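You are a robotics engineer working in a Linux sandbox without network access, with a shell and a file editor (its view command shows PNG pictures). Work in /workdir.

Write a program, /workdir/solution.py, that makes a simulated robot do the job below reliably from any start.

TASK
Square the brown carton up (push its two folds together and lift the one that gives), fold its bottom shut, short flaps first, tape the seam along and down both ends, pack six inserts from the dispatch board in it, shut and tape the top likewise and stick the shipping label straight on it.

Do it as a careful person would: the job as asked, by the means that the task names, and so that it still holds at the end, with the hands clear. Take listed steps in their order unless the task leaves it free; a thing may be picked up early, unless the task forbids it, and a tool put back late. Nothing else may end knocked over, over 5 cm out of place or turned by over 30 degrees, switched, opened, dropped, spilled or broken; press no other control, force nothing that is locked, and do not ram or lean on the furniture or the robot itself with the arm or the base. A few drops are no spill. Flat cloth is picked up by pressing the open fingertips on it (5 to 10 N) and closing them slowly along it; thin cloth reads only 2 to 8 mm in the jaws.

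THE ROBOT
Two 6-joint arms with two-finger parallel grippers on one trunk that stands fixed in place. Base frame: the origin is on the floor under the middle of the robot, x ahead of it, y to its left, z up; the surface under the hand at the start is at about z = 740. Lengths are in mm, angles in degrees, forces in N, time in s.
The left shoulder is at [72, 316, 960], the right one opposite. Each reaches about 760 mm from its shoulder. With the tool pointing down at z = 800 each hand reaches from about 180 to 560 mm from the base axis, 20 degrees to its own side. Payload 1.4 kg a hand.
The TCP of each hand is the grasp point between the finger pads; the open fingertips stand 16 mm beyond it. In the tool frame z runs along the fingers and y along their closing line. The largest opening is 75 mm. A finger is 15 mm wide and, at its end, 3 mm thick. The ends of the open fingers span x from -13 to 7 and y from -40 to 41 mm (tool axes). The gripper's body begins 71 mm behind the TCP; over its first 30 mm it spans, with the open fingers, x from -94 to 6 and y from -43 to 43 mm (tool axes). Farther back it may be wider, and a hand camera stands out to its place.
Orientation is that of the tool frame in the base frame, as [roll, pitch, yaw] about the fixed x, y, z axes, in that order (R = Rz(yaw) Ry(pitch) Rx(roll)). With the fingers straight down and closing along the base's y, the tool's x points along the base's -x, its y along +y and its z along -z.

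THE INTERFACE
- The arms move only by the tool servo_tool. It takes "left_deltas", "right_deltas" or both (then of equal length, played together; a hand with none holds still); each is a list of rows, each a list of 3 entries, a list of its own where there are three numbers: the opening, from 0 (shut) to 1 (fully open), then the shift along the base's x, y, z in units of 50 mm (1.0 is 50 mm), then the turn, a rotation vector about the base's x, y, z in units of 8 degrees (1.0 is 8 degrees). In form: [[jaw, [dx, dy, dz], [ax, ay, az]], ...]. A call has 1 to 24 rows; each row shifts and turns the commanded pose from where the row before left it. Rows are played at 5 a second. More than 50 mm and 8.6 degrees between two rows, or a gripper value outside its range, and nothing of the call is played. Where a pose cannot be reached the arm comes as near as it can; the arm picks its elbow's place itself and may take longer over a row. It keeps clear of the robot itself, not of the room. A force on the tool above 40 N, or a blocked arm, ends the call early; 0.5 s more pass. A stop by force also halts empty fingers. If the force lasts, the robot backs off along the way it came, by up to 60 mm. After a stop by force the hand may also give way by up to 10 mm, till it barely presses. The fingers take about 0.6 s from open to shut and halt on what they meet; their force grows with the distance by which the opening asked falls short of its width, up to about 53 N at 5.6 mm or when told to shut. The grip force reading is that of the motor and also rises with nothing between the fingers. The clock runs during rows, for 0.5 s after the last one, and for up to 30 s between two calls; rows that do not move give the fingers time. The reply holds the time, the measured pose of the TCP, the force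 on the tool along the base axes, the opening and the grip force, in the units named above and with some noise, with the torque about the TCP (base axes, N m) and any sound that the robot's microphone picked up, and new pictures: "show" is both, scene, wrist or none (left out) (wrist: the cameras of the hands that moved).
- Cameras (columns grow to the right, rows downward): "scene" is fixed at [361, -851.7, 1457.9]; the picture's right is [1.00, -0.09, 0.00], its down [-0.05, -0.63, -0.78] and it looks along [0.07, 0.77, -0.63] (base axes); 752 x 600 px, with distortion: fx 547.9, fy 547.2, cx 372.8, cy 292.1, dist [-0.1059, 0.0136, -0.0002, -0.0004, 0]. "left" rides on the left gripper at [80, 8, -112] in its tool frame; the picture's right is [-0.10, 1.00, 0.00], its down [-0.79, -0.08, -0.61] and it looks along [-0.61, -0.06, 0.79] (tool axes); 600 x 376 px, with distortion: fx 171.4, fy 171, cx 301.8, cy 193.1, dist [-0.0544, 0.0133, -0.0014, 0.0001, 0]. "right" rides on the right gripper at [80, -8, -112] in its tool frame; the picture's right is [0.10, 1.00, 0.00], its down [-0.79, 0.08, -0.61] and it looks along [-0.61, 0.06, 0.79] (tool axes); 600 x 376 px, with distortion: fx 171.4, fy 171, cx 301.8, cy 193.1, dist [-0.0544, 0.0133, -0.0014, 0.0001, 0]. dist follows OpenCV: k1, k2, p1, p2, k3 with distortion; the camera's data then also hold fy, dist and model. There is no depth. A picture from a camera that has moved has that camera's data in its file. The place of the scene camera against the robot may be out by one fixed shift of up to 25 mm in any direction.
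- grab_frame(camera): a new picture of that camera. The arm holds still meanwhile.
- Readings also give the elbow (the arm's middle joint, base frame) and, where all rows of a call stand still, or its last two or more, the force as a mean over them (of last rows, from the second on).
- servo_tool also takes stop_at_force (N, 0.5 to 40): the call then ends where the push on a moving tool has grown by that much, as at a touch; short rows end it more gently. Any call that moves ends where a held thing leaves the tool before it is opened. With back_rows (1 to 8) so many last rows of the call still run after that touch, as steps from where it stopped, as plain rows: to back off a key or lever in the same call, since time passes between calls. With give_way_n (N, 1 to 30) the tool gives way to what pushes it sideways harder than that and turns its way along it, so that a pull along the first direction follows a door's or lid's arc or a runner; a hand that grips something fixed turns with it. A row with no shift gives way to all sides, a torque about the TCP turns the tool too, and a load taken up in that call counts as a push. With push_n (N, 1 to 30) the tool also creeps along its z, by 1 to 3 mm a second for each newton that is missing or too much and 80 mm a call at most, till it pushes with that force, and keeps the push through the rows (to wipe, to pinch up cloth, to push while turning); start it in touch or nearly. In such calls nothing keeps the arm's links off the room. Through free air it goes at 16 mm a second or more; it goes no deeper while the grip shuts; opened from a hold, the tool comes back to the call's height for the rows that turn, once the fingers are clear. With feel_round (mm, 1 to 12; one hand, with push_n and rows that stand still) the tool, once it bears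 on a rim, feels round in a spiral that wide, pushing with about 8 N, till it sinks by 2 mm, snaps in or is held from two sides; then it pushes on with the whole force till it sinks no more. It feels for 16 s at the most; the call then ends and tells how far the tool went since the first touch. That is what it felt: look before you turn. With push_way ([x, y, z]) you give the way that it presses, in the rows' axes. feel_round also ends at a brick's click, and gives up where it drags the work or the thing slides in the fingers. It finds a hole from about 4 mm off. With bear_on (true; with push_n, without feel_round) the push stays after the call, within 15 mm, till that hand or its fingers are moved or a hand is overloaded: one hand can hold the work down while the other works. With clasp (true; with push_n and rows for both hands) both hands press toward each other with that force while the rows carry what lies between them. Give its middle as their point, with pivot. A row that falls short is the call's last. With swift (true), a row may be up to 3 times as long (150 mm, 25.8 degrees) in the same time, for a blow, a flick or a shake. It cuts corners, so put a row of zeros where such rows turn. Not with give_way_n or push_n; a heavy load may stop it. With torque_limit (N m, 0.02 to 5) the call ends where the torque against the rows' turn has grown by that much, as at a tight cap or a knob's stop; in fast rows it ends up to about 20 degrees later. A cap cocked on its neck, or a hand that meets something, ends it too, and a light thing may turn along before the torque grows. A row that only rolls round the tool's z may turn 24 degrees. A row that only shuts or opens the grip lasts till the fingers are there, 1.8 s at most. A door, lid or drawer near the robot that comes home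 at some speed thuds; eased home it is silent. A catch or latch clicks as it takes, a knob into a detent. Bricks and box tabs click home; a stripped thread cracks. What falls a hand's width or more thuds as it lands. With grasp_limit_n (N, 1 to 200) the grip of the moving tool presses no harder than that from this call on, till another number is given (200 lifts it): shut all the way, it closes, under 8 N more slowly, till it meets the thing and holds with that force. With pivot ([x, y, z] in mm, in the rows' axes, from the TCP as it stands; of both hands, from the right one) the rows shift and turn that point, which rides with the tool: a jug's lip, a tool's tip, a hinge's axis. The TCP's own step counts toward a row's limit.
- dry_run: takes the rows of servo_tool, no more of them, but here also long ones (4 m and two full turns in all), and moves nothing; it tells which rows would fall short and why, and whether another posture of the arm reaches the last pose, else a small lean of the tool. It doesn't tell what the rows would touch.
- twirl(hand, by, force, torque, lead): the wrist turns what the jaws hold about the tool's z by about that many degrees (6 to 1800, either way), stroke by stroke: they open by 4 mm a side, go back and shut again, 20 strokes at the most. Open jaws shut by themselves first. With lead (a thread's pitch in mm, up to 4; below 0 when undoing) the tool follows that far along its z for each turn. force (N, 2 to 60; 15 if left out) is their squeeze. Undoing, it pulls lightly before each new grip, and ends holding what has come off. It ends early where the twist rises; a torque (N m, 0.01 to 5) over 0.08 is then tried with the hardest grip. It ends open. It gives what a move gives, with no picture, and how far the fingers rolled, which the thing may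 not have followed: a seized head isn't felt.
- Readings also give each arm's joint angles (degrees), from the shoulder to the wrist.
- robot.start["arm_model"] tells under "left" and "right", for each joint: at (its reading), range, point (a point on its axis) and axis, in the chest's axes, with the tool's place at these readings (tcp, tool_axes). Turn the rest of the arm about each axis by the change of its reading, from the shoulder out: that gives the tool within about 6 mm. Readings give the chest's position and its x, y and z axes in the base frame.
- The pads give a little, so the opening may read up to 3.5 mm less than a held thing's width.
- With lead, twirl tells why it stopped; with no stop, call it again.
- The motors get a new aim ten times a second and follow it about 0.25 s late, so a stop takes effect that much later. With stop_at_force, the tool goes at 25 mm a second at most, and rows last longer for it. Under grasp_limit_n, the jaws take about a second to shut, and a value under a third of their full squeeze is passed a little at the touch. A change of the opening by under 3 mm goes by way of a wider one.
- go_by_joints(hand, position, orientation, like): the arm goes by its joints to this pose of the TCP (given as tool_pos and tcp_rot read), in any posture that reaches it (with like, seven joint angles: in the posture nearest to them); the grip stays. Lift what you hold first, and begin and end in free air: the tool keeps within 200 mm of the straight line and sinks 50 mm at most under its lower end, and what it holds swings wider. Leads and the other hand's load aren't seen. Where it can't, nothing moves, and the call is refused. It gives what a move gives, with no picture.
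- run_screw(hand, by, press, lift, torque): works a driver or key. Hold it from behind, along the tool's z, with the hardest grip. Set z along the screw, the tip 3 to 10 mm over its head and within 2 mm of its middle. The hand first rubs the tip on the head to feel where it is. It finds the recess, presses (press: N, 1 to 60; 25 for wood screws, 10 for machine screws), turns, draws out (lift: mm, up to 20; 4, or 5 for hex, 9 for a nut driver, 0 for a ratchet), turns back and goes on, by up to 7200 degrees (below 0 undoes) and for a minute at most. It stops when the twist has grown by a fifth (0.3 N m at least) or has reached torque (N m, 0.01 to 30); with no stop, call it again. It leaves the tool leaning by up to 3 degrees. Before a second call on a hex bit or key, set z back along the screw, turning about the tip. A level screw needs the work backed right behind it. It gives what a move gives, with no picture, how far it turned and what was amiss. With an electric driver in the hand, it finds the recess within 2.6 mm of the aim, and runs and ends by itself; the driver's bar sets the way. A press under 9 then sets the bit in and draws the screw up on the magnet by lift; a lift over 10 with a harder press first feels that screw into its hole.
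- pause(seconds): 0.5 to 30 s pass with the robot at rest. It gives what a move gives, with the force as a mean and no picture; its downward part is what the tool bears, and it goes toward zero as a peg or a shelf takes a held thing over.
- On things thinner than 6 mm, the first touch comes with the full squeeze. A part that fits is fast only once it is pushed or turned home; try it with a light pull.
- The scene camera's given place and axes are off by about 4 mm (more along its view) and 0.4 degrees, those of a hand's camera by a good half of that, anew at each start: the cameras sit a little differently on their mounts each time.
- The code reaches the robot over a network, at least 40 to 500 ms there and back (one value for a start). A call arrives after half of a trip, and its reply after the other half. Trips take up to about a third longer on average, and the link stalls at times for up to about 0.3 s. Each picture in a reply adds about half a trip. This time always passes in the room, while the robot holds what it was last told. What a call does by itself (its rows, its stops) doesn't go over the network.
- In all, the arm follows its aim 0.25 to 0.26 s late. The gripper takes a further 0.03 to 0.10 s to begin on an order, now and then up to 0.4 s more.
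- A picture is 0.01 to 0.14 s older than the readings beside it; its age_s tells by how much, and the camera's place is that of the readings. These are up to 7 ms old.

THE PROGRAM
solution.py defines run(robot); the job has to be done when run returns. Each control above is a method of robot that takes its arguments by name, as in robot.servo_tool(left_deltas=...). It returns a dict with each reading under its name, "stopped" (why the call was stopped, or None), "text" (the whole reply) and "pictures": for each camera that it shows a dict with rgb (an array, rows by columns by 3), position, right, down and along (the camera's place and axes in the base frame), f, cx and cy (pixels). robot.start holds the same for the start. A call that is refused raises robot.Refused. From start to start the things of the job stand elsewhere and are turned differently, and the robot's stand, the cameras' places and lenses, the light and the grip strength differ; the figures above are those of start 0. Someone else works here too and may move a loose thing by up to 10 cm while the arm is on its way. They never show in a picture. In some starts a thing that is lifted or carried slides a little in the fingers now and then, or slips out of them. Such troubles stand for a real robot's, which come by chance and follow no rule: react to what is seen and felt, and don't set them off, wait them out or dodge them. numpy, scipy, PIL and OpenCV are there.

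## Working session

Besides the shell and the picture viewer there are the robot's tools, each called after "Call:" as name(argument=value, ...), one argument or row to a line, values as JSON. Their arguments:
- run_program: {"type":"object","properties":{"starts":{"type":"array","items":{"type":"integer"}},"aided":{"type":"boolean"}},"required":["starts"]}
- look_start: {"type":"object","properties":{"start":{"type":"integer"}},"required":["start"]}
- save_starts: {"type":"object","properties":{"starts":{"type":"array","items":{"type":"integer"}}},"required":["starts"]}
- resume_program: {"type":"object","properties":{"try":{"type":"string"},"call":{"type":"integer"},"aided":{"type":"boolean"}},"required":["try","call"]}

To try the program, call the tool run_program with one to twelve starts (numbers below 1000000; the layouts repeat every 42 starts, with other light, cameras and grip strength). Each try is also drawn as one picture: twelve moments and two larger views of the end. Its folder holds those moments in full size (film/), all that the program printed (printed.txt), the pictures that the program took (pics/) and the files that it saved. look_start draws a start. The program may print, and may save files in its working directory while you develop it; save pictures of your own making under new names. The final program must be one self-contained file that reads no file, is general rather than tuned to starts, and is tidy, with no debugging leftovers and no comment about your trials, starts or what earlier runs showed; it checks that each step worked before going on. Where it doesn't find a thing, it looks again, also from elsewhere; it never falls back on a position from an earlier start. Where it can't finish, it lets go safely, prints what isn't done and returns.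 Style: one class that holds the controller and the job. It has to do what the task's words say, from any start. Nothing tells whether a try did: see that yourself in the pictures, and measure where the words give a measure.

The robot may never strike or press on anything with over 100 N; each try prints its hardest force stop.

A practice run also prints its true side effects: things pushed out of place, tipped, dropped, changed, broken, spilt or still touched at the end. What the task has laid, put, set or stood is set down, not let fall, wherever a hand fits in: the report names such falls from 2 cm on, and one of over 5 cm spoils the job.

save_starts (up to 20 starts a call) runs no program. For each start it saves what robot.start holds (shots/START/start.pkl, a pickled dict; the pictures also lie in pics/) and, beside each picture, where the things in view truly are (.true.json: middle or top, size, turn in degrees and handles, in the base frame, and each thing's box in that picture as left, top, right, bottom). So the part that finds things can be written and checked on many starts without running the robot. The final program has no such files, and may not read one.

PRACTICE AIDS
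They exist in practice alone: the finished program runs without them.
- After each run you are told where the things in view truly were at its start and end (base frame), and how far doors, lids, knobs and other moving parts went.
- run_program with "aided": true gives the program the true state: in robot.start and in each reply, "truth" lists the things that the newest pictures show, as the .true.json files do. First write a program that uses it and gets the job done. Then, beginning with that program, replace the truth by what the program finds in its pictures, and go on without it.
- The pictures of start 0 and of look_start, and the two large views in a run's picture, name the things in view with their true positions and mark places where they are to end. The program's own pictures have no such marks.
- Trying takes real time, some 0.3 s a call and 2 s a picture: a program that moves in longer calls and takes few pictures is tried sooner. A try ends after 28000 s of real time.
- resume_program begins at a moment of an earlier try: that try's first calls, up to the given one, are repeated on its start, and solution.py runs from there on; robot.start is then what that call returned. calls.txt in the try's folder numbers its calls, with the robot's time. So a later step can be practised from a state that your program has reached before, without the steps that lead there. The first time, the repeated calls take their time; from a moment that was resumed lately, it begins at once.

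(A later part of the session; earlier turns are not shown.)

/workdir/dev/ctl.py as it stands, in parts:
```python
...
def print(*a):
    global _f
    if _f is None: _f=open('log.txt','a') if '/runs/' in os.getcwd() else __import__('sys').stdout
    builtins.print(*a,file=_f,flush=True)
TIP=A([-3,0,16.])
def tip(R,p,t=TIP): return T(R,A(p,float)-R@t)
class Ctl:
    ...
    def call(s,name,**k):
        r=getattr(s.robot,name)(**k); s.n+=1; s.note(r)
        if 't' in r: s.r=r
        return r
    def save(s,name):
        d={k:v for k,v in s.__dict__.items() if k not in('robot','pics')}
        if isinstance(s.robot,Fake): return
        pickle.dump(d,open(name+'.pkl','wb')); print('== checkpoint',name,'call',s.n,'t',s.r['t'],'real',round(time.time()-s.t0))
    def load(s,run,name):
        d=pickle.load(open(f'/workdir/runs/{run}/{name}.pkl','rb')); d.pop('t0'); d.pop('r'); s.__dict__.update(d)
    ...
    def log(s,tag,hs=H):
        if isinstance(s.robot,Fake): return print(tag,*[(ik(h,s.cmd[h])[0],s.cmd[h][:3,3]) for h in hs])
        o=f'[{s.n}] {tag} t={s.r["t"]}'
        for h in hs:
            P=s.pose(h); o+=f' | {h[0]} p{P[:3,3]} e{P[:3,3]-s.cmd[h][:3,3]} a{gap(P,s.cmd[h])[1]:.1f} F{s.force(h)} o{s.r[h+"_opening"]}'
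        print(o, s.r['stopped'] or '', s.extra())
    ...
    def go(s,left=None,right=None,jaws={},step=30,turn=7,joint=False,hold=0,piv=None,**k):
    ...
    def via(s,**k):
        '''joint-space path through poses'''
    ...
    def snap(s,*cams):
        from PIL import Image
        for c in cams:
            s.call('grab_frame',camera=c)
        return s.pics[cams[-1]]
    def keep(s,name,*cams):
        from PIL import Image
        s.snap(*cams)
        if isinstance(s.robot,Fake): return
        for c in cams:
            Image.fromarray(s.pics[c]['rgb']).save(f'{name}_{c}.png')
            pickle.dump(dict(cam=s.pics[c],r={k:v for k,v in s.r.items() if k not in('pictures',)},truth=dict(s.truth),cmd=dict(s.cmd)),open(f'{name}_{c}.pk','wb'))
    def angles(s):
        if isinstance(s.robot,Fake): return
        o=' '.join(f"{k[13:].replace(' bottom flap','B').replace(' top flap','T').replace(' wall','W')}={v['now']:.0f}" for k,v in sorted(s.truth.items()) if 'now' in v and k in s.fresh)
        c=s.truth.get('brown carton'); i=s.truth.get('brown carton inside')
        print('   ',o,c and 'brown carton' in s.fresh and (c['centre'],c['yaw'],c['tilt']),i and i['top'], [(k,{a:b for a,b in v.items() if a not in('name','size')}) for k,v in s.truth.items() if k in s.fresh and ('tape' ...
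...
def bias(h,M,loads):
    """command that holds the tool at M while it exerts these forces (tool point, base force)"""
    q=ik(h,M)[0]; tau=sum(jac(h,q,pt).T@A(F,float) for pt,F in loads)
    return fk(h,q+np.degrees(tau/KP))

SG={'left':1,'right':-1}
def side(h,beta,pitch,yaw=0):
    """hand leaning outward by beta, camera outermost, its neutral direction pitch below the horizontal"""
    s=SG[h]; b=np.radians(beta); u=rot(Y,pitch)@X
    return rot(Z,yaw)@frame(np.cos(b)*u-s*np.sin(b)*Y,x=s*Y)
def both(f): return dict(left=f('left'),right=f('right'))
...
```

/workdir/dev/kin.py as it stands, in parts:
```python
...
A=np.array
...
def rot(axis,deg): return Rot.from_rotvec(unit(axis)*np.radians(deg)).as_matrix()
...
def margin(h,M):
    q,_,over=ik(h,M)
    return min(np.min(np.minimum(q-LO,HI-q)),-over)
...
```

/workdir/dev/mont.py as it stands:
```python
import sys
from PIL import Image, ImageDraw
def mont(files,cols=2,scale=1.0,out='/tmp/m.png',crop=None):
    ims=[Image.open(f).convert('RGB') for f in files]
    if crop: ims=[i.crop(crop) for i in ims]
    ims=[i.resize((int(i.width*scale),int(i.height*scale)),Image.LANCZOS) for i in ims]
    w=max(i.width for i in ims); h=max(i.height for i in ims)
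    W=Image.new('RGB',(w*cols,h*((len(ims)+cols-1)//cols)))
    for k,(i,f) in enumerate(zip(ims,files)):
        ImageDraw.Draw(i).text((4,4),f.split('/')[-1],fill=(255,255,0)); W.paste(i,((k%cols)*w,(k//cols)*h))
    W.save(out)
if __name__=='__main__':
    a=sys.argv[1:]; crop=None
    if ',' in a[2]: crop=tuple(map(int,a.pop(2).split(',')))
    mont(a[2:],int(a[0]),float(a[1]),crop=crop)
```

View /tmp/m.png

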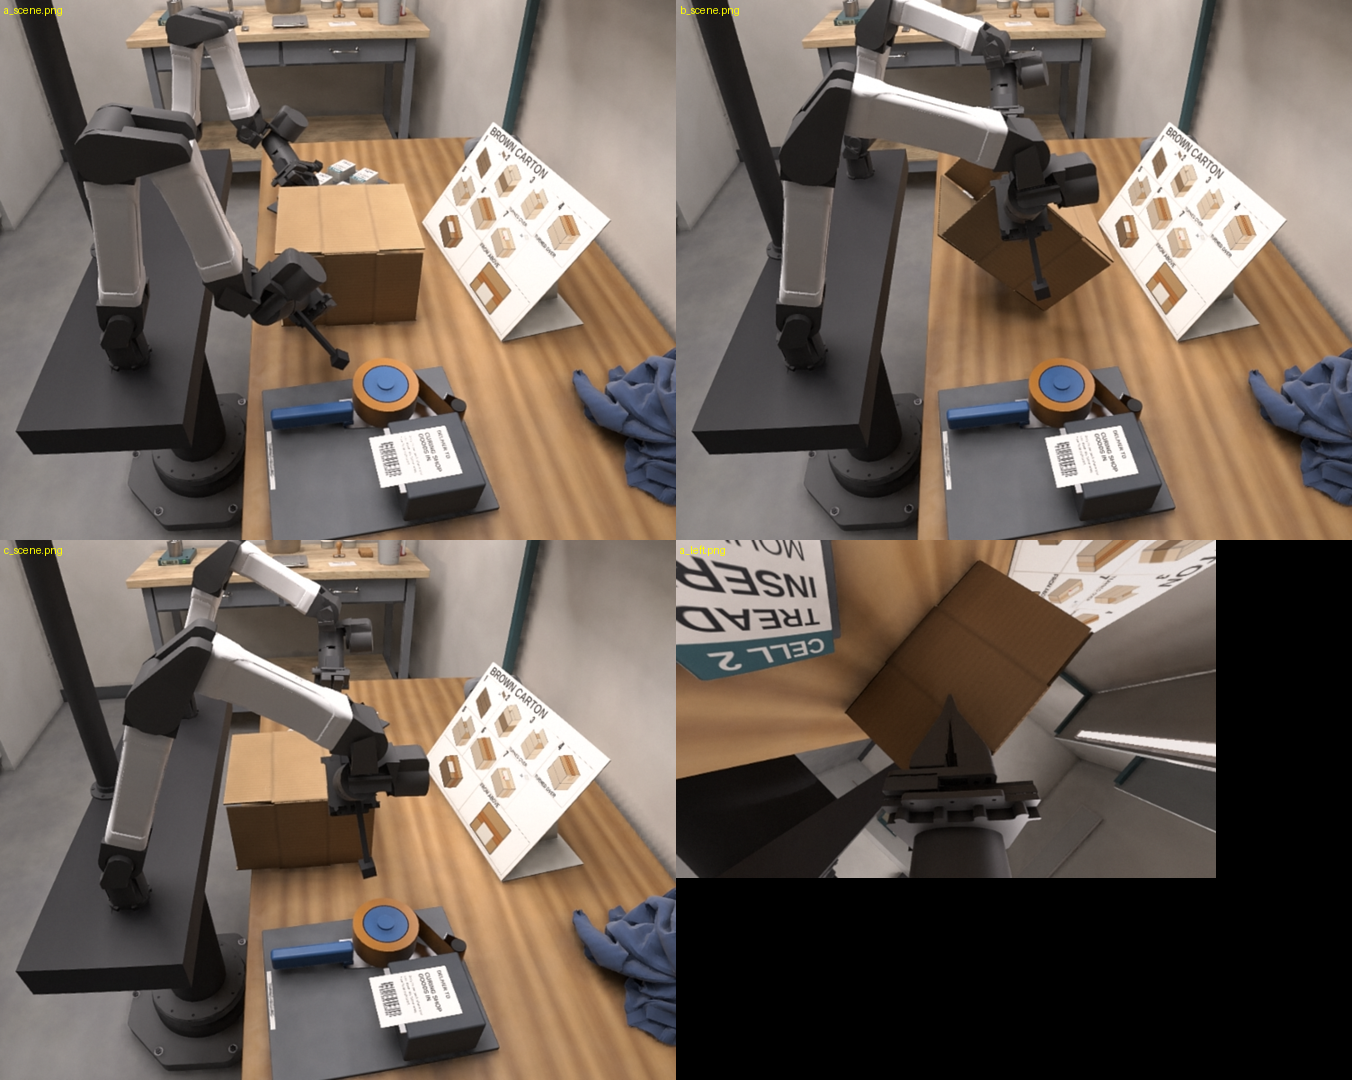

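```bash
cd /workdir/dev; cat > /tmp/a.py <<'E'
import sys; sys.path.insert(0,'/workdir/dev')
from ctl import *
EDGE=A([-13,0,16.])
for beta in (35,48,60,75):
  print('beta',beta)
  for z in (826,880,930,980):
    o=''
    for x in (300,350,400,450,500):
        ok=[p for p in range(-20,150,2) if all(margin(h,tip(side(h,beta,p),[x,SG[h]*122,z],EDGE))>4 for h in H)]
        o+=f' x{x}:{(ok[0],ok[-1]) if ok else None}'
    print(z,o)
E
python3 /tmp/a.py
```

```text
beta 35
826  x300:(52, 140) x350:(38, 132) x400:(28, 124) x450:(24, 116) x500:(18, 106)
880  x300:(44, 132) x350:(34, 124) x400:(20, 118) x450:(16, 110) x500:(12, 102)
930  x300:(32, 122) x350:(26, 116) x400:(12, 110) x450:(8, 104) x500:(6, 96)
980  x300:(20, 112) x350:(16, 108) x400:(2, 102) x450:(0, 96) x500:(-2, 90)
beta 48
826  x300:(58, 146) x350:(40, 136) x400:(30, 128) x450:(24, 120) x500:(18, 110)
880  x300:(48, 138) x350:(36, 130) x400:(22, 122) x450:(16, 114) x500:(12, 106)
930  x300:(38, 128) x350:(28, 122) x400:(12, 116) x450:(8, 108) x500:(4, 100)
980  x300:(24, 118) x350:(16, 112) x400:(2, 108) x450:(0, 102) x500:(-2, 94)
beta 60
826  x300:(56, 148) x350:(36, 142) x400:(30, 132) x450:(24, 124) x500:(16, 114)
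880  x300:(50, 142) x350:(30, 134) x400:(22, 126) x450:(16, 118) x500:(10, 110)
930  x300:(40, 134) x350:(24, 126) x400:(12, 120) x450:(8, 112) x500:(2, 104)
980  x300:(26, 124) x350:(14, 118) x400:(2, 112) x450:(0, 106) x500:(-4, 98)
beta 75
826  x300:(42, 148) x350:(34, 148) x400:(26, 138) x450:(18, 130) x500:(12, 120)
880  x300:(42, 148) x350:(24, 142) x400:(18, 132) x450:(12, 124) x500:(6, 114)
930  x300:(34, 140) x350:(14, 132) x400:(10, 126) x450:(4, 118) x500:(-2, 110)
980  x300:(22, 128) x350:(2, 124) x400:(0, 118) x450:(-4, 110) x500:(-8, 102)
```

```bash
cd /workdir; cat > solution.py <<'E'
import sys; sys.path.insert(0,'/workdir/dev')
from ctl import *
EDGE=A([-13,0,16.])
def clasp(h,cen,yaw,pitch,out,F=0,beta=48):
    Yc=rot(Z,yaw)@Y*SG[h]
    M=tip(side(h,beta,pitch,yaw),A(cen,float)+Yc*(122+out),EDGE)
    return bias(h,M,[(TIP,-Yc*F+Z*(0.7 if F else 0))])
def run(robot):
    c=Ctl(robot); c.load('007_start0','rel160')
    cen=A([436-30,-24,826.]); yaw=-2; p0=34
    c.go(**both(lambda h:clasp(h,cen+[0,0,110],yaw,p0,50)),joint=True,jaws=dict(left=0,right=0))
    c.go(**both(lambda h:clasp(h,cen,yaw,p0,25)),hold=1); c.log('beside')
    c.go(**both(lambda h:clasp(h,cen,yaw,p0,0,5)),step=6,hold=2); c.log('clasped'); c.snap('scene'); c.angles()
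    c.go(**both(lambda h:[clasp(h,cen+[x,0,z],yaw,p0+p,0,5) for x,z,p in [(0,25,0),(-5,75,20),(-10,115,50),(-15,115,80)]]),step=12,turn=4,hold=3); c.log('turned'); c.keep('b','scene'); c.angles()
    c.go(**both(lambda h:[clasp(h,[400,-24,915],yaw,112,0,5),clasp(h,[418,-24,900],yaw,112,0,5)]),step=8,hold=1); c.log('down'); c.snap('scene'); c.angles()
    c.go(**both(lambda h:clasp(h,[418,-24,905],yaw,110,30)),step=8,hold=1); c.log('released'); c.keep('c','scene','left'); c.angles()
    c.save('stood')
    t=c.truth['brown carton inside']; cx,cy=t['top'][:2]; yaw=(t['yaw']+180)%180-90; print(t)
    if isinstance(robot,Fake): cx,cy=418,-24
    elif abs(c.truth['brown carton left wall']['centre'][2]-876)>8: return
    def flap(h,a,r=65,off=0):
        s=SG[h]; a=np.radians(a); y=118-r*np.sin(a)+off*np.cos(a); z=926+r*np.cos(a)+off*np.sin(a)
        return tip(side(h,32,68,yaw),A([cx,cy,0])+rot(Z,yaw)@[0,s*y,z],EDGE)
    c.via(**both(lambda h:[flap(h,0,60,35)])); c.log('at flaps'); c.keep('d','scene','left'); c.angles()
    for top in [60,95,120,145]:
        c.go(**both(lambda h:[flap(h,a,60) for a in range(0,top+1,5)]),step=12,hold=1); c.log(f'fold {top}'); c.keep(f'e{top}','scene'); c.angles()
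        c.go(**both(lambda h:[flap(h,a,60) for a in range(top,0,-15)]),step=22,hold=1); c.log(f'rel {top}'); c.keep(f'f{top}','scene'); c.angles()
    c.save('short')
E
dev/fake | grep -i unreach
```

```text
(no output)
```

Call:
resume_program(
  try="007_start0",
  call=82,
  aided=true,
)

```text
start 0: the program ran to its end; ended at 169 s after 33 calls; force stops 0; side effects: none; picture: runs/012_start0/film.png
truly, at the start (base frame, mm): brown carton middle [429.0, 29.0, 742.0], turned -92.0 degrees; insert middle [388.0, 241.0, 765.0], turned 134.0 degrees; brown carton inside top [384.0, 30.0, 828.0], turned -92.0 degrees; insert middle [330.0, 299.0, 765.0], turned 136.0 degrees; insert middle [474.0, 443.0, 765.0], turned 133.0 degrees; insert middle [460.0, 313.0, 765.0], turned 135.0 degrees; insert middle [402.0, 371.0, 765.0], turned 137.0 degrees; insert middle [532.0, 386.0, 765.0], turned 136.0 degrees; shipping label middle [485.0, -489.0, 823.0], turned -86.0 degrees; brown carton front bottom flap middle [335.0, 32.0, 742.0], turned to 0.0 degrees (shut 90.0, open 0.0); brown carton left bottom flap middle [340.0, 67.0, 749.0], turned to 0.0 degrees (shut 90.0, open 0.0); brown carton back bottom flap middle [330.0, -138.0, 752.0], turned to 0.0 degrees (shut 90.0, open 0.0); brown carton right bottom flap middle [333.0, -173.0, 745.0], turned to -0.0 degrees (shut 90.0, open 0.0); brown carton left wall middle [430.0, 64.0, 749.0], turned to 2.0 degrees (shut 90.0, open 0.0); brown carton back wall middle [424.0, -141.0, 752.0], turned to 178.0 degrees (shut 90.0, open 0.0); brown carton right wall middle [423.0, -176.0, 745.0], turned to 2.0 degrees (shut 90.0, open 0.0)
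truly, at the end (base frame, mm): brown carton middle [440.0, 61.0, 876.0], turned -86.0 degrees; insert middle [388.0, 241.0, 765.0], turned 134.0 degrees; brown carton inside top [527.0, 67.0, 921.0], turned -86.0 degrees; insert middle [330.0, 299.0, 765.0], turned 136.0 degrees; insert middle [474.0, 443.0, 765.0], turned 133.0 degrees; insert middle [460.0, 313.0, 765.0], turned 135.0 degrees; insert middle [402.0, 371.0, 765.0], turned 137.0 degrees; shipping label middle [485.0, -489.0, 823.0], turned -86.0 degrees; brown carton left bottom flap middle [520.0, 162.0, 959.0], turned to 34.9 degrees (shut 90.0, open 0.0); brown carton right bottom flap middle [535.0, -51.0, 966.0], turned to 7.2 degrees (shut 90.0, open 0.0); brown carton back bottom flap middle [614.0, 69.0, 970.0], turned to -0.2 degrees (shut 90.0, open 0.0); brown carton front bottom flap middle [439.0, 61.0, 970.0], turned to -1.5 degrees (shut 90.0, open 0.0); brown carton right wall middle [535.0, -57.0, 876.0], turned to 88.5 degrees (shut 90.0, open 0.0); brown carton left wall middle [519.0, 187.0, 876.0], turned to 88.5 degrees (shut 90.0, open 0.0); brown carton back wall middle [614.0, 69.0, 876.0], turned to 91.5 degrees (shut 90.0, open 0.0); brown carton right top flap middle [535.0, -57.0, 787.0], turned to -0.6 degrees (shut 90.0, open 0.0)
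truly, parts that move: brown carton front bottom flap turns from 90 (shut) to 0 (open) degrees: 0 at the start, -3.6 to 0.1 on the way, -1.5 at the end; brown carton left bottom flap turns from 90 (shut) to 0 (open) degrees: 0 at the start, 0 to 76.3 on the way, 34.9 at the end; brown carton back bottom flap turns from 90 (shut) to 0 (open) degrees: 0 at the start, -0.2 to 0 on the way, -0.2 at the end; brown carton right bottom flap turns from 90 (shut) to 0 (open) degrees: -0 at the start, -0 to 19.3 on the way, 7.2 at the end; brown carton left wall turns from 90 (shut) to 0 (open) degrees: 2 at the start, 2 to 94 on the way, 88.5 at the end; brown carton back wall turns from 90 (shut) to 0 (open) degrees: 178 at the start, 86 to 178 on the way, 91.5 at the end; brown carton right wall turns from 90 (shut) to 0 (open) degrees: 2 at the start, 2 to 94 on the way, 88.5 at the end; brown carton right top flap turns from 90 (shut) to 0 (open) degrees: -0 at the start, -0.6 to -0 on the way, -0.6 at the end
```

```bash
cd /workdir; dev/lg 330; cd runs/012_start0; python3 ../../dev/mont.py 3 0.7 b_scene.png c_scene.png d_scene.png e95_scene.png f95_scene.png e145_scene.png f145_scene.png d_left.png
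```

```text
012_start0/
[84] beside t=110.4 | l p[410.8 144.  827. ] e[-0.2  0.5  0.4] a0.8 F[0.7 1.1 2. ] o0.0 | r p[ 396.7 -193.   824.9] e[-2.6 -1.5 -1.7] a0.7 F[ 0.7 -1.6  2.7] o0.0  
[85] clasped t=113.2 | l p[407.3 118.  833.9] e[ 2.5 20.1 -6.1] a4.4 F[-1.6  6.5  2.2] o0.0 | r p[ 397.7 -164.4  834.3] e[  1.5 -17.4  -4. ] a4.0 F[-1.7 -7.6  3.4] o0.0  
    backB=0 backW=90 frontB=0 leftB=1 leftT=0 leftW=90 rightB=2 rightT=-0 rightW=90 False [391.0, -28.0, 828.0] []
[88] turned t=120.9 | l p[392.  115.1 951.9] e[-3.6 15.6  0. ] a4.2 F[-4.9  4.3  0.8] o0.0 | r p[ 387.  -167.8  942.9] e[ -0.4 -19.4  -8.6] a5.5 F[-4.7 -4.3 -1.4] o0.0  
    backW=94 leftB=1 leftT=0 leftW=86 rightB=2 rightT=-0 rightW=86 ([327.0, -24.0, 850.0], -87.0, 55) [373.0, -20.0, 936.0] []
[90] down t=123.8 | l p[409.8 116.2 922.6] e[-12.5  18.   11.3] a5.0 F[-6.1  6.2  3.9] o0.0 | r p[ 409.5 -166.2  922.2] e[ -4.7 -19.   11.3] a3.7 F[-3.6 -6.8  5. ] o0.0  
    backW=92 leftB=3 leftT=0 leftW=88 rightB=1 rightT=-1 rightW=88 ([339.0, -25.0, 853.0], -86.0, 61) [393.0, -22.0, 935.0] []
[92] released t=126.5 | l p[427.3 143.6 912.9] e[ 2.9 -4.9  6.9] a1.5 F[-0.1 -1.7  0.7] o0.0 | r p[ 417.7 -190.2  915.7] e[5.4 6.3 9.7] a1.9 F[0.7 2.2 1.3] o0.0  
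    backW=93 frontT=1 leftB=2 leftT=0 leftW=87 rightB=1 rightT=-1 rightW=87 ([456.0, -18.0, 876.0], -87.0, 90) [543.0, -13.0, 921.0] [('blue tape gun', {'centre': [433.0, -357.0, 777.0], 'yaw': 3.0, 'tilt': 0, 'foot_top_z': [748.0, 806.0], 'handles': [[340.0, -379.0, 777.0]]})]
== checkpoint stood call 94 t 126.5 real 40
{'name': 'brown carton inside', 'top': [543.0, -13.0, 921.0], 'size': [228.0, 158.0], 'yaw': -87.0}
[95] at flaps t=129.7 | l p[529.9 159.7 987.8] e[-1.6  0.6 -4.4] a1.3 F[ 5.8 -0.3  2.3] o0.0 | r p[ 542.2 -188.1  976.2] e[ -7.3  -2.7 -16. ] a3.7 F[ 0.  -1.  -1.6] o0.0  
    backB=-0 backW=93 frontB=0 leftB=2 leftW=87 rightB=1 rightT=-1 rightW=87 ([456.0, -18.0, 876.0], -87.0, 90) [543.0, -13.0, 921.0] []
[98] fold 60 t=134.8 | l p[538.6 102.4 974.9] e[ 2.6 30.1 12.7] a4.4 F[-0.7  5.   2.7] o0.0 | r p[ 554.8 -136.7  971.3] e[  9.8 -38.1   9.1] a5.8 F[ 1.  -6.9  2.5] o0.0  
    backB=-0 backW=94 frontB=0 leftB=25 leftW=86 rightB=15 rightT=-1 rightW=86 ([459.0, -13.0, 876.0], -86.0, 90) [545.0, -6.0, 921.0] []
[100] rel 60 t=137.2 | l p[538.3 116.7 976.9] e[  4.2   8.  -13.2] a2.8 F[ 2.2 -0.1  0. ] o0.0 | r p[ 548.  -143.5  982.2] e[ 1.1 -8.6 -7.9] a3.2 F[-4.1 -1.7 -2.5] o0.0  
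    backB=-0 backW=94 frontB=0 leftB=15 leftW=86 rightB=7 rightT=-1 rightW=86 ([457.0, -9.0, 877.0], -87.0, 90) [544.0, -4.0, 922.0] []
[102] fold 95 t=142.9 | l p[545.2  88.8 949.3] e[ 8.8 24.3 22.3] a4.1 F[-0.2  5.2  5.2] o0.0 | r p[ 561.3 -122.7  953.2] e[ 16.7 -31.9  26.2] a6.3 F[ 1.7 -7.3  5.6] o0.0  
    backB=-0 backW=93 frontB=-1 leftB=62 leftW=87 rightB=17 rightW=87 ([469.0, 3.0, 876.0], -85.0, 90) [555.0, 10.0, 921.0] []
[104] rel 95 t=145.9 | l p[537.4 118.  980.6] e[  3.8  -1.  -11.4] a1.2 F[ 3.4 -2.5 -0.7] o0.0 | r p[ 547.8 -146.3  981.1] e[  0.4  -1.1 -10.9] a1.7 F[-3.2 -0.1 -3. ] o0.0  
    backB=-0 backW=94 frontB=-2 leftB=32 leftW=86 rightB=5 rightT=-1 rightW=86 ([464.0, 11.0, 876.0], -87.0, 90) [550.0, 16.0, 921.0] []
[107] fold 120 t=153.2 | l p[554.1  72.5 943.3] e[18.1  0.2 41.1] a6.6 F[1.2 1.9 7.5] o0.0 | r p[ 565.7 -109.1  942.3] e[ 20.7 -10.5  40.1] a6.5 F[ 2.  -4.2  9.1] o0.0  
    backB=-0 backW=93 frontB=-4 leftB=76 leftW=87 rightB=19 rightT=-1 rightW=87 ([476.0, 19.0, 876.0], -85.0, 90) [563.0, 28.0, 921.0] []
[109] rel 120 t=156.4 | l p[534.1 108.1 972. ] e[ -0.   -0.6 -18.1] a1.6 F[-0.1 -0.2 -2. ] o0.0 | r p[ 547.7 -135.3  981.1] e[ 0.8 -0.4 -9. ] a1.7 F[-2.8  0.5 -2.1] o0.0  
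    backB=-0 backW=94 frontB=-2 leftB=36 leftW=86 rightB=7 rightT=-1 rightW=86 ([468.0, 49.0, 876.0], -89.0, 90) [555.0, 51.0, 921.0] []
[112] fold 145 t=164.9 | l p[537.6  84.4 896.8] e[ 2.5 -5.4 13.8] a1.7 F[ 0.4 -0.4  1.7] o0.0 | r p[ 545.4 -112.3  897.7] e[-0.5  3.8 14.7] a0.8 F[ 0.3 -0.1  2.7] o0.0  
    backB=-0 backW=90 frontB=-2 leftB=35 leftW=90 rightB=7 rightT=-1 rightW=90 ([449.0, 59.0, 876.0], -88.0, 86) [533.0, 62.0, 926.0] []
[114] rel 145 t=168.5 | l p[534.2 113.4 972.3] e[  0.3  -0.4 -19. ] a2.0 F[ 0.4 -1.  -2.2] o0.0 | r p[ 547.6 -140.8  969.7] e[  0.4  -0.8 -21.6] a2.8 F[ 0.   1.8 -2.9] o0.0  
    backB=-0 backW=92 frontB=-2 leftB=35 leftW=88 rightB=7 rightT=-1 rightW=88 ([440.0, 61.0, 876.0], -86.0, 90) [527.0, 67.0, 921.0] []
== checkpoint short call 115 t 168.5 real 116
```

View /tmp/m.png

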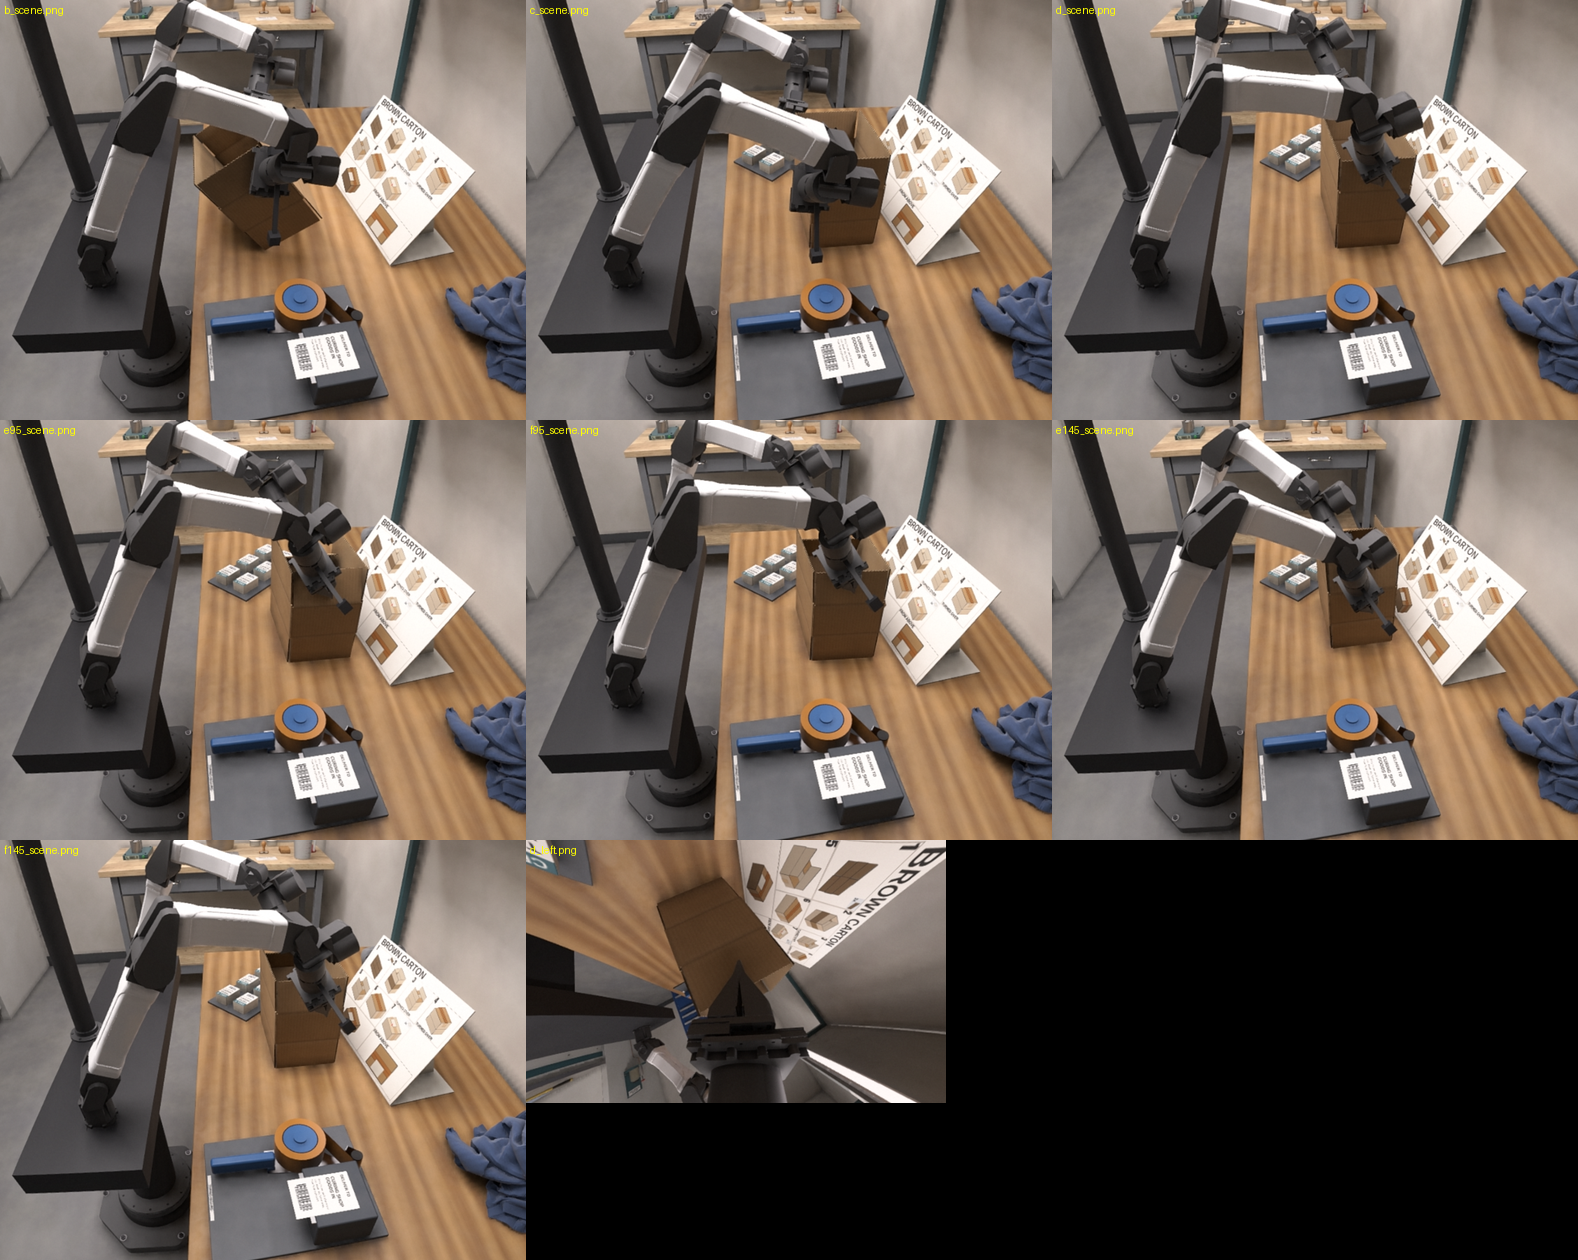

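```bash
cd /workdir; python3 - <<'E'
import pickle
d=pickle.load(open('runs/012_start0/short.pkl','rb'))
for k,v in d['truth'].items():
    if 'carton' in k: print(v)
E
cat > solution.py <<'E'
import sys; sys.path.insert(0,'/workdir/dev')
from ctl import *
EDGE=A([-13,0,16.])
def clasp(h,cen,yaw,pitch,out,F=0,beta=48):
    Yc=rot(Z,yaw)@Y*SG[h]
    M=tip(side(h,beta,pitch,yaw),A(cen,float)+Yc*(122+out),EDGE)
    return bias(h,M,[(TIP,-Yc*F+Z*(0.7 if F else 0))])
def run(robot):
    c=Ctl(robot); c.load('007_start0','rel160')
    cen=A([436-30,-24,826.]); yaw=-2; p0=34
    c.go(**both(lambda h:clasp(h,cen+[0,0,110],yaw,p0,50)),joint=True,jaws=dict(left=0,right=0))
    c.go(**both(lambda h:clasp(h,cen,yaw,p0,25)),hold=1); c.log('beside')
    c.go(**both(lambda h:clasp(h,cen,yaw,p0,0,5)),step=6,hold=2); c.log('clasped')
    c.go(**both(lambda h:[clasp(h,cen+[x,0,z],yaw,p0+p,0,5) for x,z,p in [(0,50,0),(-5,110,20),(-20,150,50),(-40,150,76),(-40,130,82)]]),step=12,turn=4,hold=3); c.log('turned'); c.keep('b','scene'); c.angles()
    c.go(**both(lambda h:[clasp(h,[385,-24,915],yaw,115,0,5),clasp(h,[395,-24,895],yaw,115,0,5)]),step=8,hold=1); c.log('down'); c.snap('scene'); c.angles()
    c.go(**both(lambda h:clasp(h,[395,-24,905],yaw,110,30)),step=8,hold=1); c.log('released'); c.keep('c','scene'); c.angles()
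    c.save('stood')
    t=c.truth['brown carton inside']; cx,cy=t['top'][:2]; yaw=(t['yaw']+180)%180-90; print(t)
    if isinstance(robot,Fake): cx,cy=400,-24
    elif abs(c.truth['brown carton left wall']['centre'][2]-876)>8: return
    def flap(h,y,z,beta=20):
        return tip(side(h,beta,85,yaw),A([cx,cy,0])+rot(Z,yaw)@[8,SG[h]*(120-y),926+z],EDGE)
    c.via(**both(lambda h:[flap(h,-45,60)])); c.log('at flaps'); c.keep('d','scene','left'); c.angles()
    for i,(y,z) in enumerate([(0,60),(35,50),(55,20),(60,-20),(52,-55),(40,-80)]):
        c.go(**both(lambda h:flap(h,y,z)),step=10,hold=1); c.log(f'fold {y} {z}'); c.keep(f'e{i}','scene'); c.angles()
    c.go(**both(lambda h:flap(h,40,70)),hold=1); c.log('rel'); c.keep('f','scene','left'); c.angles()
    c.call('pause',seconds=10); c.snap('scene'); c.angles()
    c.save('short')
E
dev/fake | grep -i unreach
```

```text
{'name': 'brown carton', 'centre': [440.0, 61.0, 876.0], 'size': [240.0, 101.0, 4.0], 'yaw': -86.0, 'tilt': 90, 'foot_top_z': [826.0, 927.0]}
{'name': 'brown carton inside', 'top': [527.0, 67.0, 921.0], 'size': [228.0, 158.0], 'yaw': -86.0}
{'name': 'brown carton front bottom flap', 'centre': [439.0, 61.0, 970.0], 'handles': [[435.0, 100.0, 1005.0]], 'moves': 'turns', 'axis': [-0.07, 1.0, 0.0], 'pivot': [440.0, 61.0, 927.0], 'now': -1.5, 'shut_open': [90.0, 0.0]}
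{'name': 'brown carton left bottom flap', 'centre': [520.0, 162.0, 959.0], 'handles': [[548.0, 143.0, 987.0]], 'moves': 'turns', 'axis': [1.0, 0.04, 0.0], 'pivot': [519.0, 187.0, 923.0], 'now': 34.9, 'shut_open': [90.0, 0.0]}
{'name': 'brown carton back bottom flap', 'centre': [614.0, 69.0, 970.0], 'handles': [[617.0, 30.0, 1005.0]], 'moves': 'turns', 'axis': [0.07, -1.0, 0.0], 'pivot': [614.0, 69.0, 927.0], 'now': -0.2, 'shut_open': [90.0, 0.0]}
{'name': 'brown carton right bottom flap', 'centre': [535.0, -51.0, 966.0], 'handles': [[507.0, -48.0, 1001.0]], 'moves': 'turns', 'axis': [-1.0, -0.04, 0.0], 'pivot': [535.0, -57.0, 923.0], 'now': 7.2, 'shut_open': [90.0, 0.0]}
{'name': 'brown carton left wall', 'centre': [519.0, 187.0, 876.0], 'moves': 'turns', 'axis': [0.0, 0.0, 1.0], 'pivot': [604.0, 188.0, 876.0], 'now': 88.5, 'shut_open': [90.0, 0.0]}
{'name': 'brown carton back wall', 'centre': [614.0, 69.0, 876.0], 'moves': 'turns', 'axis': [0.0, 0.0, 1.0], 'pivot': [620.0, -51.0, 876.0], 'now': 91.5, 'shut_open': [90.0, 0.0]}
{'name': 'brown carton right wall', 'centre': [535.0, -57.0, 876.0], 'moves': 'turns', 'axis': [0.0, 0.0, 1.0], 'pivot': [450.0, -58.0, 876.0], 'now': 88.5, 'shut_open': [90.0, 0.0]}
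{'name': 'brown carton left top flap', 'centre': [536.0, 105.0, 787.0], 'handles': [[536.0, 105.0, 752.0]], 'moves': 'turns', 'axis': [-1.0, -0.01, 0.0], 'pivot': [536.0, 105.0, 830.0], 'now': 0.0, 'shut_open': [90.0, 0.0]}
{'name': 'brown carton right top flap', 'centre': [535.0, -57.0, 787.0], 'handles': [[535.0, -57.0, 752.0]], 'moves': 'turns', 'axis': [1.0, 0.04, 0.0], 'pivot': [535.0, -57.0, 830.0], 'now': -0.6, 'shut_open': [90.0, 0.0]}
{'name': 'brown carton front top flap', 'centre': [457.0, -18.0, 783.0], 'handles': [[457.0, -18.0, 748.0]], 'moves': 'turns', 'axis': [0.06, -1.0, 0.0], 'pivot': [456.0, -18.0, 826.0], 'now': 1.0, 'shut_open': [90.0, 0.0]}
{'name': 'brown carton back top flap', 'centre': [629.0, -15.0, 783.0], 'handles': [[628.0, -15.0, 748.0]], 'moves': 'turns', 'axis': [-0.06, 1.0, 0.0], 'pivot': [630.0, -15.0, 826.0], 'now': 1.4, 'shut_open': [90.0, 0.0]}
```

Call:
resume_program(
  try="007_start0",
  call=82,
  aided=true,
)

```text
start 0: the program ran to its end; ended at 159 s after 30 calls; force stops 1, the hardest at 40 N; side effects: none; picture: runs/013_start0/film.png
truly, at the start (base frame, mm): brown carton middle [429.0, 29.0, 742.0], turned -92.0 degrees; insert middle [388.0, 241.0, 765.0], turned 134.0 degrees; brown carton inside top [384.0, 30.0, 828.0], turned -92.0 degrees; insert middle [330.0, 299.0, 765.0], turned 136.0 degrees; insert middle [474.0, 443.0, 765.0], turned 133.0 degrees; insert middle [460.0, 313.0, 765.0], turned 135.0 degrees; insert middle [402.0, 371.0, 765.0], turned 137.0 degrees; insert middle [532.0, 386.0, 765.0], turned 136.0 degrees; shipping label middle [485.0, -489.0, 823.0], turned -86.0 degrees; brown carton front bottom flap middle [335.0, 32.0, 742.0], turned to 0.0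 degrees (shut 90.0, open 0.0); brown carton left bottom flap middle [340.0, 67.0, 749.0], turned to 0.0 degrees (shut 90.0, open 0.0); brown carton back bottom flap middle [330.0, -138.0, 752.0], turned to 0.0 degrees (shut 90.0, open 0.0); brown carton right bottom flap middle [333.0, -173.0, 745.0], turned to -0.0 degrees (shut 90.0, open 0.0); brown carton left wall middle [430.0, 64.0, 749.0], turned to 2.0 degrees (shut 90.0, open 0.0); brown carton back wall middle [424.0, -141.0, 752.0], turned to 178.0 degrees (shut 90.0, open 0.0); brown carton right wall middle [423.0, -176.0, 745.0], turned to 2.0 degrees (shut 90.0, open 0.0)
truly, at the end (base frame, mm): brown carton middle [309.0, 15.0, 876.0], turned -84.0 degrees; insert middle [474.0, 443.0, 765.0], turned 133.0 degrees; shipping label middle [485.0, -489.0, 823.0], turned -86.0 degrees; brown carton right bottom flap middle [409.0, -88.0, 965.0], turned to 15.9 degrees (shut 90.0, open 0.0); brown carton left bottom flap middle [385.0, 105.0, 946.0], turned to 58.7 degrees (shut 90.0, open 0.0); brown carton front bottom flap middle [308.0, 15.0, 970.0], turned to -1.2 degrees (shut 90.0, open 0.0); brown carton right wall middle [409.0, -100.0, 876.0], turned to 87.5 degrees (shut 90.0, open 0.0); brown carton back bottom flap middle [484.0, 27.0, 970.0], turned to -1.4 degrees (shut 90.0, open 0.0); brown carton left wall middle [382.0, 142.0, 876.0], turned to 87.5 degrees (shut 90.0, open 0.0); brown carton back wall middle [482.0, 27.0, 876.0], turned to 92.5 degrees (shut 90.0, open 0.0); brown carton right top flap middle [409.0, -101.0, 786.0], turned to -0.9 degrees (shut 90.0, open 0.0); brown carton left top flap middle [382.0, 141.0, 786.0], turned to 1.2 degrees (shut 90.0, open 0.0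); brown carton front top flap middle [308.0, 15.0, 783.0], turned to -0.7 degrees (shut 90.0, open 0.0); blue tape gun middle [433.0, -357.0, 777.0], turned 3.0 degrees; dispatch board middle [434.0, 345.0, 744.0], turned 135.0 degrees; taping board middle [435.0, -423.0, 744.0], turned -86.0 degrees
truly, parts that move: brown carton front bottom flap turns from 90 (shut) to 0 (open) degrees: 0 at the start, -12.5 to 0.1 on the way, -1.2 at the end; brown carton left bottom flap turns from 90 (shut) to 0 (open) degrees: 0 at the start, 0 to 107 on the way, 58.7 at the end; brown carton back bottom flap turns from 90 (shut) to 0 (open) degrees: 0 at the start, -4.2 to 0 on the way, -1.4 at the end; brown carton right bottom flap turns from 90 (shut) to 0 (open) degrees: -0 at the start, -0 to 32.4 on the way, 15.9 at the end; brown carton left wall turns from 90 (shut) to 0 (open) degrees: 2 at the start, 2 to 94 on the way, 87.5 at the end; brown carton back wall turns from 90 (shut) to 0 (open) degrees: 178 at the start, 86 to 178 on the way, 92.5 at the end; brown carton right wall turns from 90 (shut) to 0 (open) degrees: 2 at the start, 2 to 94 on the way, 87.5 at the end; brown carton right top flap turns from 90 (shut) to 0 (open) degrees: -0 at the start, -3.3 to -0 on the way, -0.9 at the end
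```

```bash
cd /workdir; dev/lg 330; cd runs/013_start0; python3 ../../dev/mont.py 3 0.7 b_scene.png e1_scene.png e3_scene.png e5_scene.png f_scene.png f_left.png
```

```text
013_start0/
[84] beside t=110.4 | l p[411.1 144.  827.4] e[0.1 0.5 0.8] a0.5 F[0.7 1.2 2.3] o0.0 | r p[ 397.  -192.8  825.6] e[-2.3 -1.3 -1. ] a0.7 F[ 0.8 -1.6  2.7] o0.0  
[85] clasped t=113.2 | l p[406.9 117.5 833. ] e[ 2.1 19.6 -7. ] a4.5 F[-1.3  6.6  2.6] o0.0 | r p[ 396.6 -164.9  832.6] e[  0.4 -17.9  -5.7] a4.4 F[-1.7 -7.7  2.5] o0.0  
[87] turned t=120.9 | l p[366.7 117.6 956.6] e[ -4.4  17.1 -10. ] a5.4 F[-5.1  3.9 -2.5] o0.0 | r p[ 357.7 -164.9  957.9] e[ -5.1 -15.5  -8.4] a5.2 F[-4.2 -3.6 -1.9] o0.0  
    backW=102 leftB=3 leftT=0 leftW=78 rightB=4 rightT=-0 rightW=78 ([267.0, -12.0, 897.0], -86.0, 83) [347.0, -4.0, 952.0] []
[89] down t=124.2 | l p[387.1 115.9 916.1] e[-12.9  16.7  10. ] a5.1 F[-5.2  5.5  3.6] o0.0 | r p[ 382.8 -164.9  912.8] e[ -9.  -16.7   7.2] a4.2 F[-4.4 -5.1  4.1] o0.0  
    backW=101 leftB=1 leftT=0 leftW=79 rightB=3 rightT=-0 rightW=79 ([279.0, -16.0, 876.0], -84.0, 90) [366.0, -6.0, 921.0] []
[91] released t=126.9 | l p[401.9 143.5 899.8] e[ 0.5 -5.  -6.2] a2.1 F[ 6.2 -1.4 -0.1] o0.0 | r p[ 389.3 -191.1  902.3] e[-0.   5.4 -3.7] a2.2 F[ 5.6  1.1 -0.2] o0.0  
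    backW=101 leftB=1 leftT=0 leftW=79 rightB=2 rightT=-0 rightW=79 ([283.0, -16.0, 876.0], -83.0, 90) [369.0, -6.0, 921.0] []
== checkpoint stood call 92 t 126.9 real 44
{'name': 'brown carton inside', 'top': [369.0, -6.0, 921.0], 'size': [228.0, 158.0], 'yaw': -83.0}
[93] at flaps t=129.7 | l p[ 353.6  175.3 1000.1] e[-0.2 -0.9  3.6] a0.9 F[2.6 0.3 2.4] o0.0 | r p[ 391.8 -188.7  989. ] e[-6.5 -2.2 -7.5] a2.7 F[-0.2 -1.1 -1.5] o0.0  
    backB=0 backT=2 backW=101 frontB=0 leftB=1 leftT=0 leftW=79 rightB=2 rightT=-0 rightW=79 ([283.0, -16.0, 876.0], -83.0, 90) [369.0, -6.0, 921.0] [('blue tape gun', {'centre': [433.0, -357.0, 777.0], 'yaw': 3.0, 'tilt': 0, 'foot_top_z': [748.0, 806.0], 'handles': [[340.0, -379.0, 777.0]]})]
[96] fold 0 60 t=132.6 | l p[351.4 139.2 994.3] e[-7.8  7.7 -2.2] a1.2 F[-3.6  3.4 -3.6] o0.0 | r p[ 384.9 -150.1  995.7] e[-7.9 -8.3 -0.8] a1.5 F[-3.6 -3.5 -4.1] o0.0  
    backB=0 backT=1 backW=101 frontB=0 frontT=-0 leftB=3 leftT=0 leftW=79 rightB=3 rightT=-0 rightW=79 ([280.0, 0.0, 876.0], -83.0, 90) [366.0, 10.0, 921.0] []
[98] fold 35 50 t=135.1 | l p[352.1 115.  989.2] e[-11.4  18.2   2.7] a2.6 F[-3.7  4.8  1.2] o0.0 | r p[ 385.9 -126.2  992.6] e[ -2.6 -19.1   6.1] a2.5 F[-3.2 -5.4  0.7] o0.0  
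    backB=-1 backT=1 backW=100 frontB=-2 frontT=-0 leftB=20 leftT=0 leftW=80 rightB=19 rightT=-0 rightW=80 ([280.0, -1.0, 876.0], -83.0, 90) [366.0, 9.0, 921.0] []
[100] fold 55 20 t=137.4 | l p[368.7 111.5 969.5] e[ 2.8 34.6 13. ] a6.2 F[2.1 8.7 4.9] o0.0 | r p[ 379.9 -125.5  971.3] e[ -6.2 -38.3  14.8] a6.7 F[-0.5 -8.2  6.6] o0.0  
    backB=-3 backT=2 backW=100 frontB=-4 leftB=30 leftT=0 leftW=80 rightB=26 rightT=-0 rightW=80 ([281.0, -1.0, 876.0], -83.0, 90) [367.0, 10.0, 921.0] []
[102] fold 60 -20 t=140.0 | l p[384.3 102.8 951.6] e[17.7 30.8 35.1] a8.2 F[ 0.3  9.6 14.1] o0.0 | r p[ 388.6 -131.8  944. ] e[  3.1 -49.6  27.5] a9.6 F[  0.5 -11.2  12.9] o0.0  
    backB=-4 backT=12 backW=101 frontB=-12 leftB=53 leftT=0 leftW=79 rightB=31 rightT=-0 rightW=79 ([297.0, 3.0, 876.0], -83.0, 90) [383.0, 13.0, 920.0] []
[104] fold 52 -55 t=142.3 | l p[398.5  98.6 936.1] e[32.9 18.7 54.6] a11.7 F[-4.9  8.2 21.7] o0.0 | r p[ 399.  -132.9  935.6] e[ 12.5 -42.7  54.1] a11.0 F[ -3.7 -11.3  26.1] o0.0  
    backB=-2 backT=18 backW=97 frontB=-12 leftB=67 leftT=2 leftW=83 rightB=32 rightT=-3 rightW=83 ([308.0, -3.0, 875.0], -83.0, 91) [395.0, 7.0, 918.0] []
[106] STOP t=144.5 | l p[405.   92.5 913.5] e[40.9  0.7 57. ] a12.2 F[ 0.2 -0.8 -1.5] o0.0 | r p[ 414.7 -133.   933.6] e[ 26.8 -30.9  77.1] a12.2 F[-2.4 -1.8  1.6] o0.0 stopped in row 4 (right hand): the force on the tool passed its limit at 40 N (the readings are from after the stop); the commanded pose is now the measured one 
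[106] fold 40 -80 t=144.5 | l p[405.   92.5 913.5] e[0. 0. 0.] a0.0 F[ 0.2 -0.8 -1.5] o0.0 | r p[ 414.7 -133.   933.6] e[0. 0. 0.] a0.0 F[-2.4 -1.8  1.6] o0.0 stopped in row 4 (right hand): the force on the tool passed its limit at 40 N (the readings are from after the stop); the commanded pose is now the measured one ['stops so
    backB=-1 backT=8 backW=92 frontB=-1 frontT=-2 leftB=92 leftT=1 leftW=88 rightB=32 rightT=-1 rightW=88 ([314.0, 5.0, 876.0], -82.0, 90) [400.0, 17.0, 921.0] []
[108] rel t=147.0 | l p[ 366.7  100.8 1021.9] e[ 2.6  9.  15.4] a2.6 F[-2.5  1.6 -2.4] o0.0 | r p[ 381.2 -114.1 1001.7] e[ -6.7 -12.   -4.8] a3.3 F[-3.9 -2.2 -2.6] o0.0  ['stops so far: 1, the hardest at 40 N']
    backB=-1 backT=6 backW=92 frontB=-1 frontT=-1 leftB=59 leftT=1 leftW=88 rightB=16 rightT=-1 rightW=88 ([309.0, 15.0, 876.0], -84.0, 90) [395.0, 25.0, 921.0] [('blue tape gun', {'centre': [433.0, -357.0, 777.0], 'yaw': 3.0, 'tilt': 0, 'foot_top_z': [748.0, 806.0], 'handles': [[340.0, -379.0, 777.0]]})]
    backB=-1 backT=6 backW=92 frontB=-1 frontT=-1 leftB=59 leftT=1 leftW=88 rightB=16 rightT=-1 rightW=88 ([309.0, 15.0, 876.0], -84.0, 90) [395.0, 25.0, 921.0] [('blue tape gun', {'centre': [433.0, -357.0, 777.0], 'yaw': 3.0, 'tilt': 0, 'foot_top_z': [748.0, 806.0], 'handles': [[340.0, -379.0, 777.0]]})]
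== checkpoint short call 112 t 158.7 real 113
```

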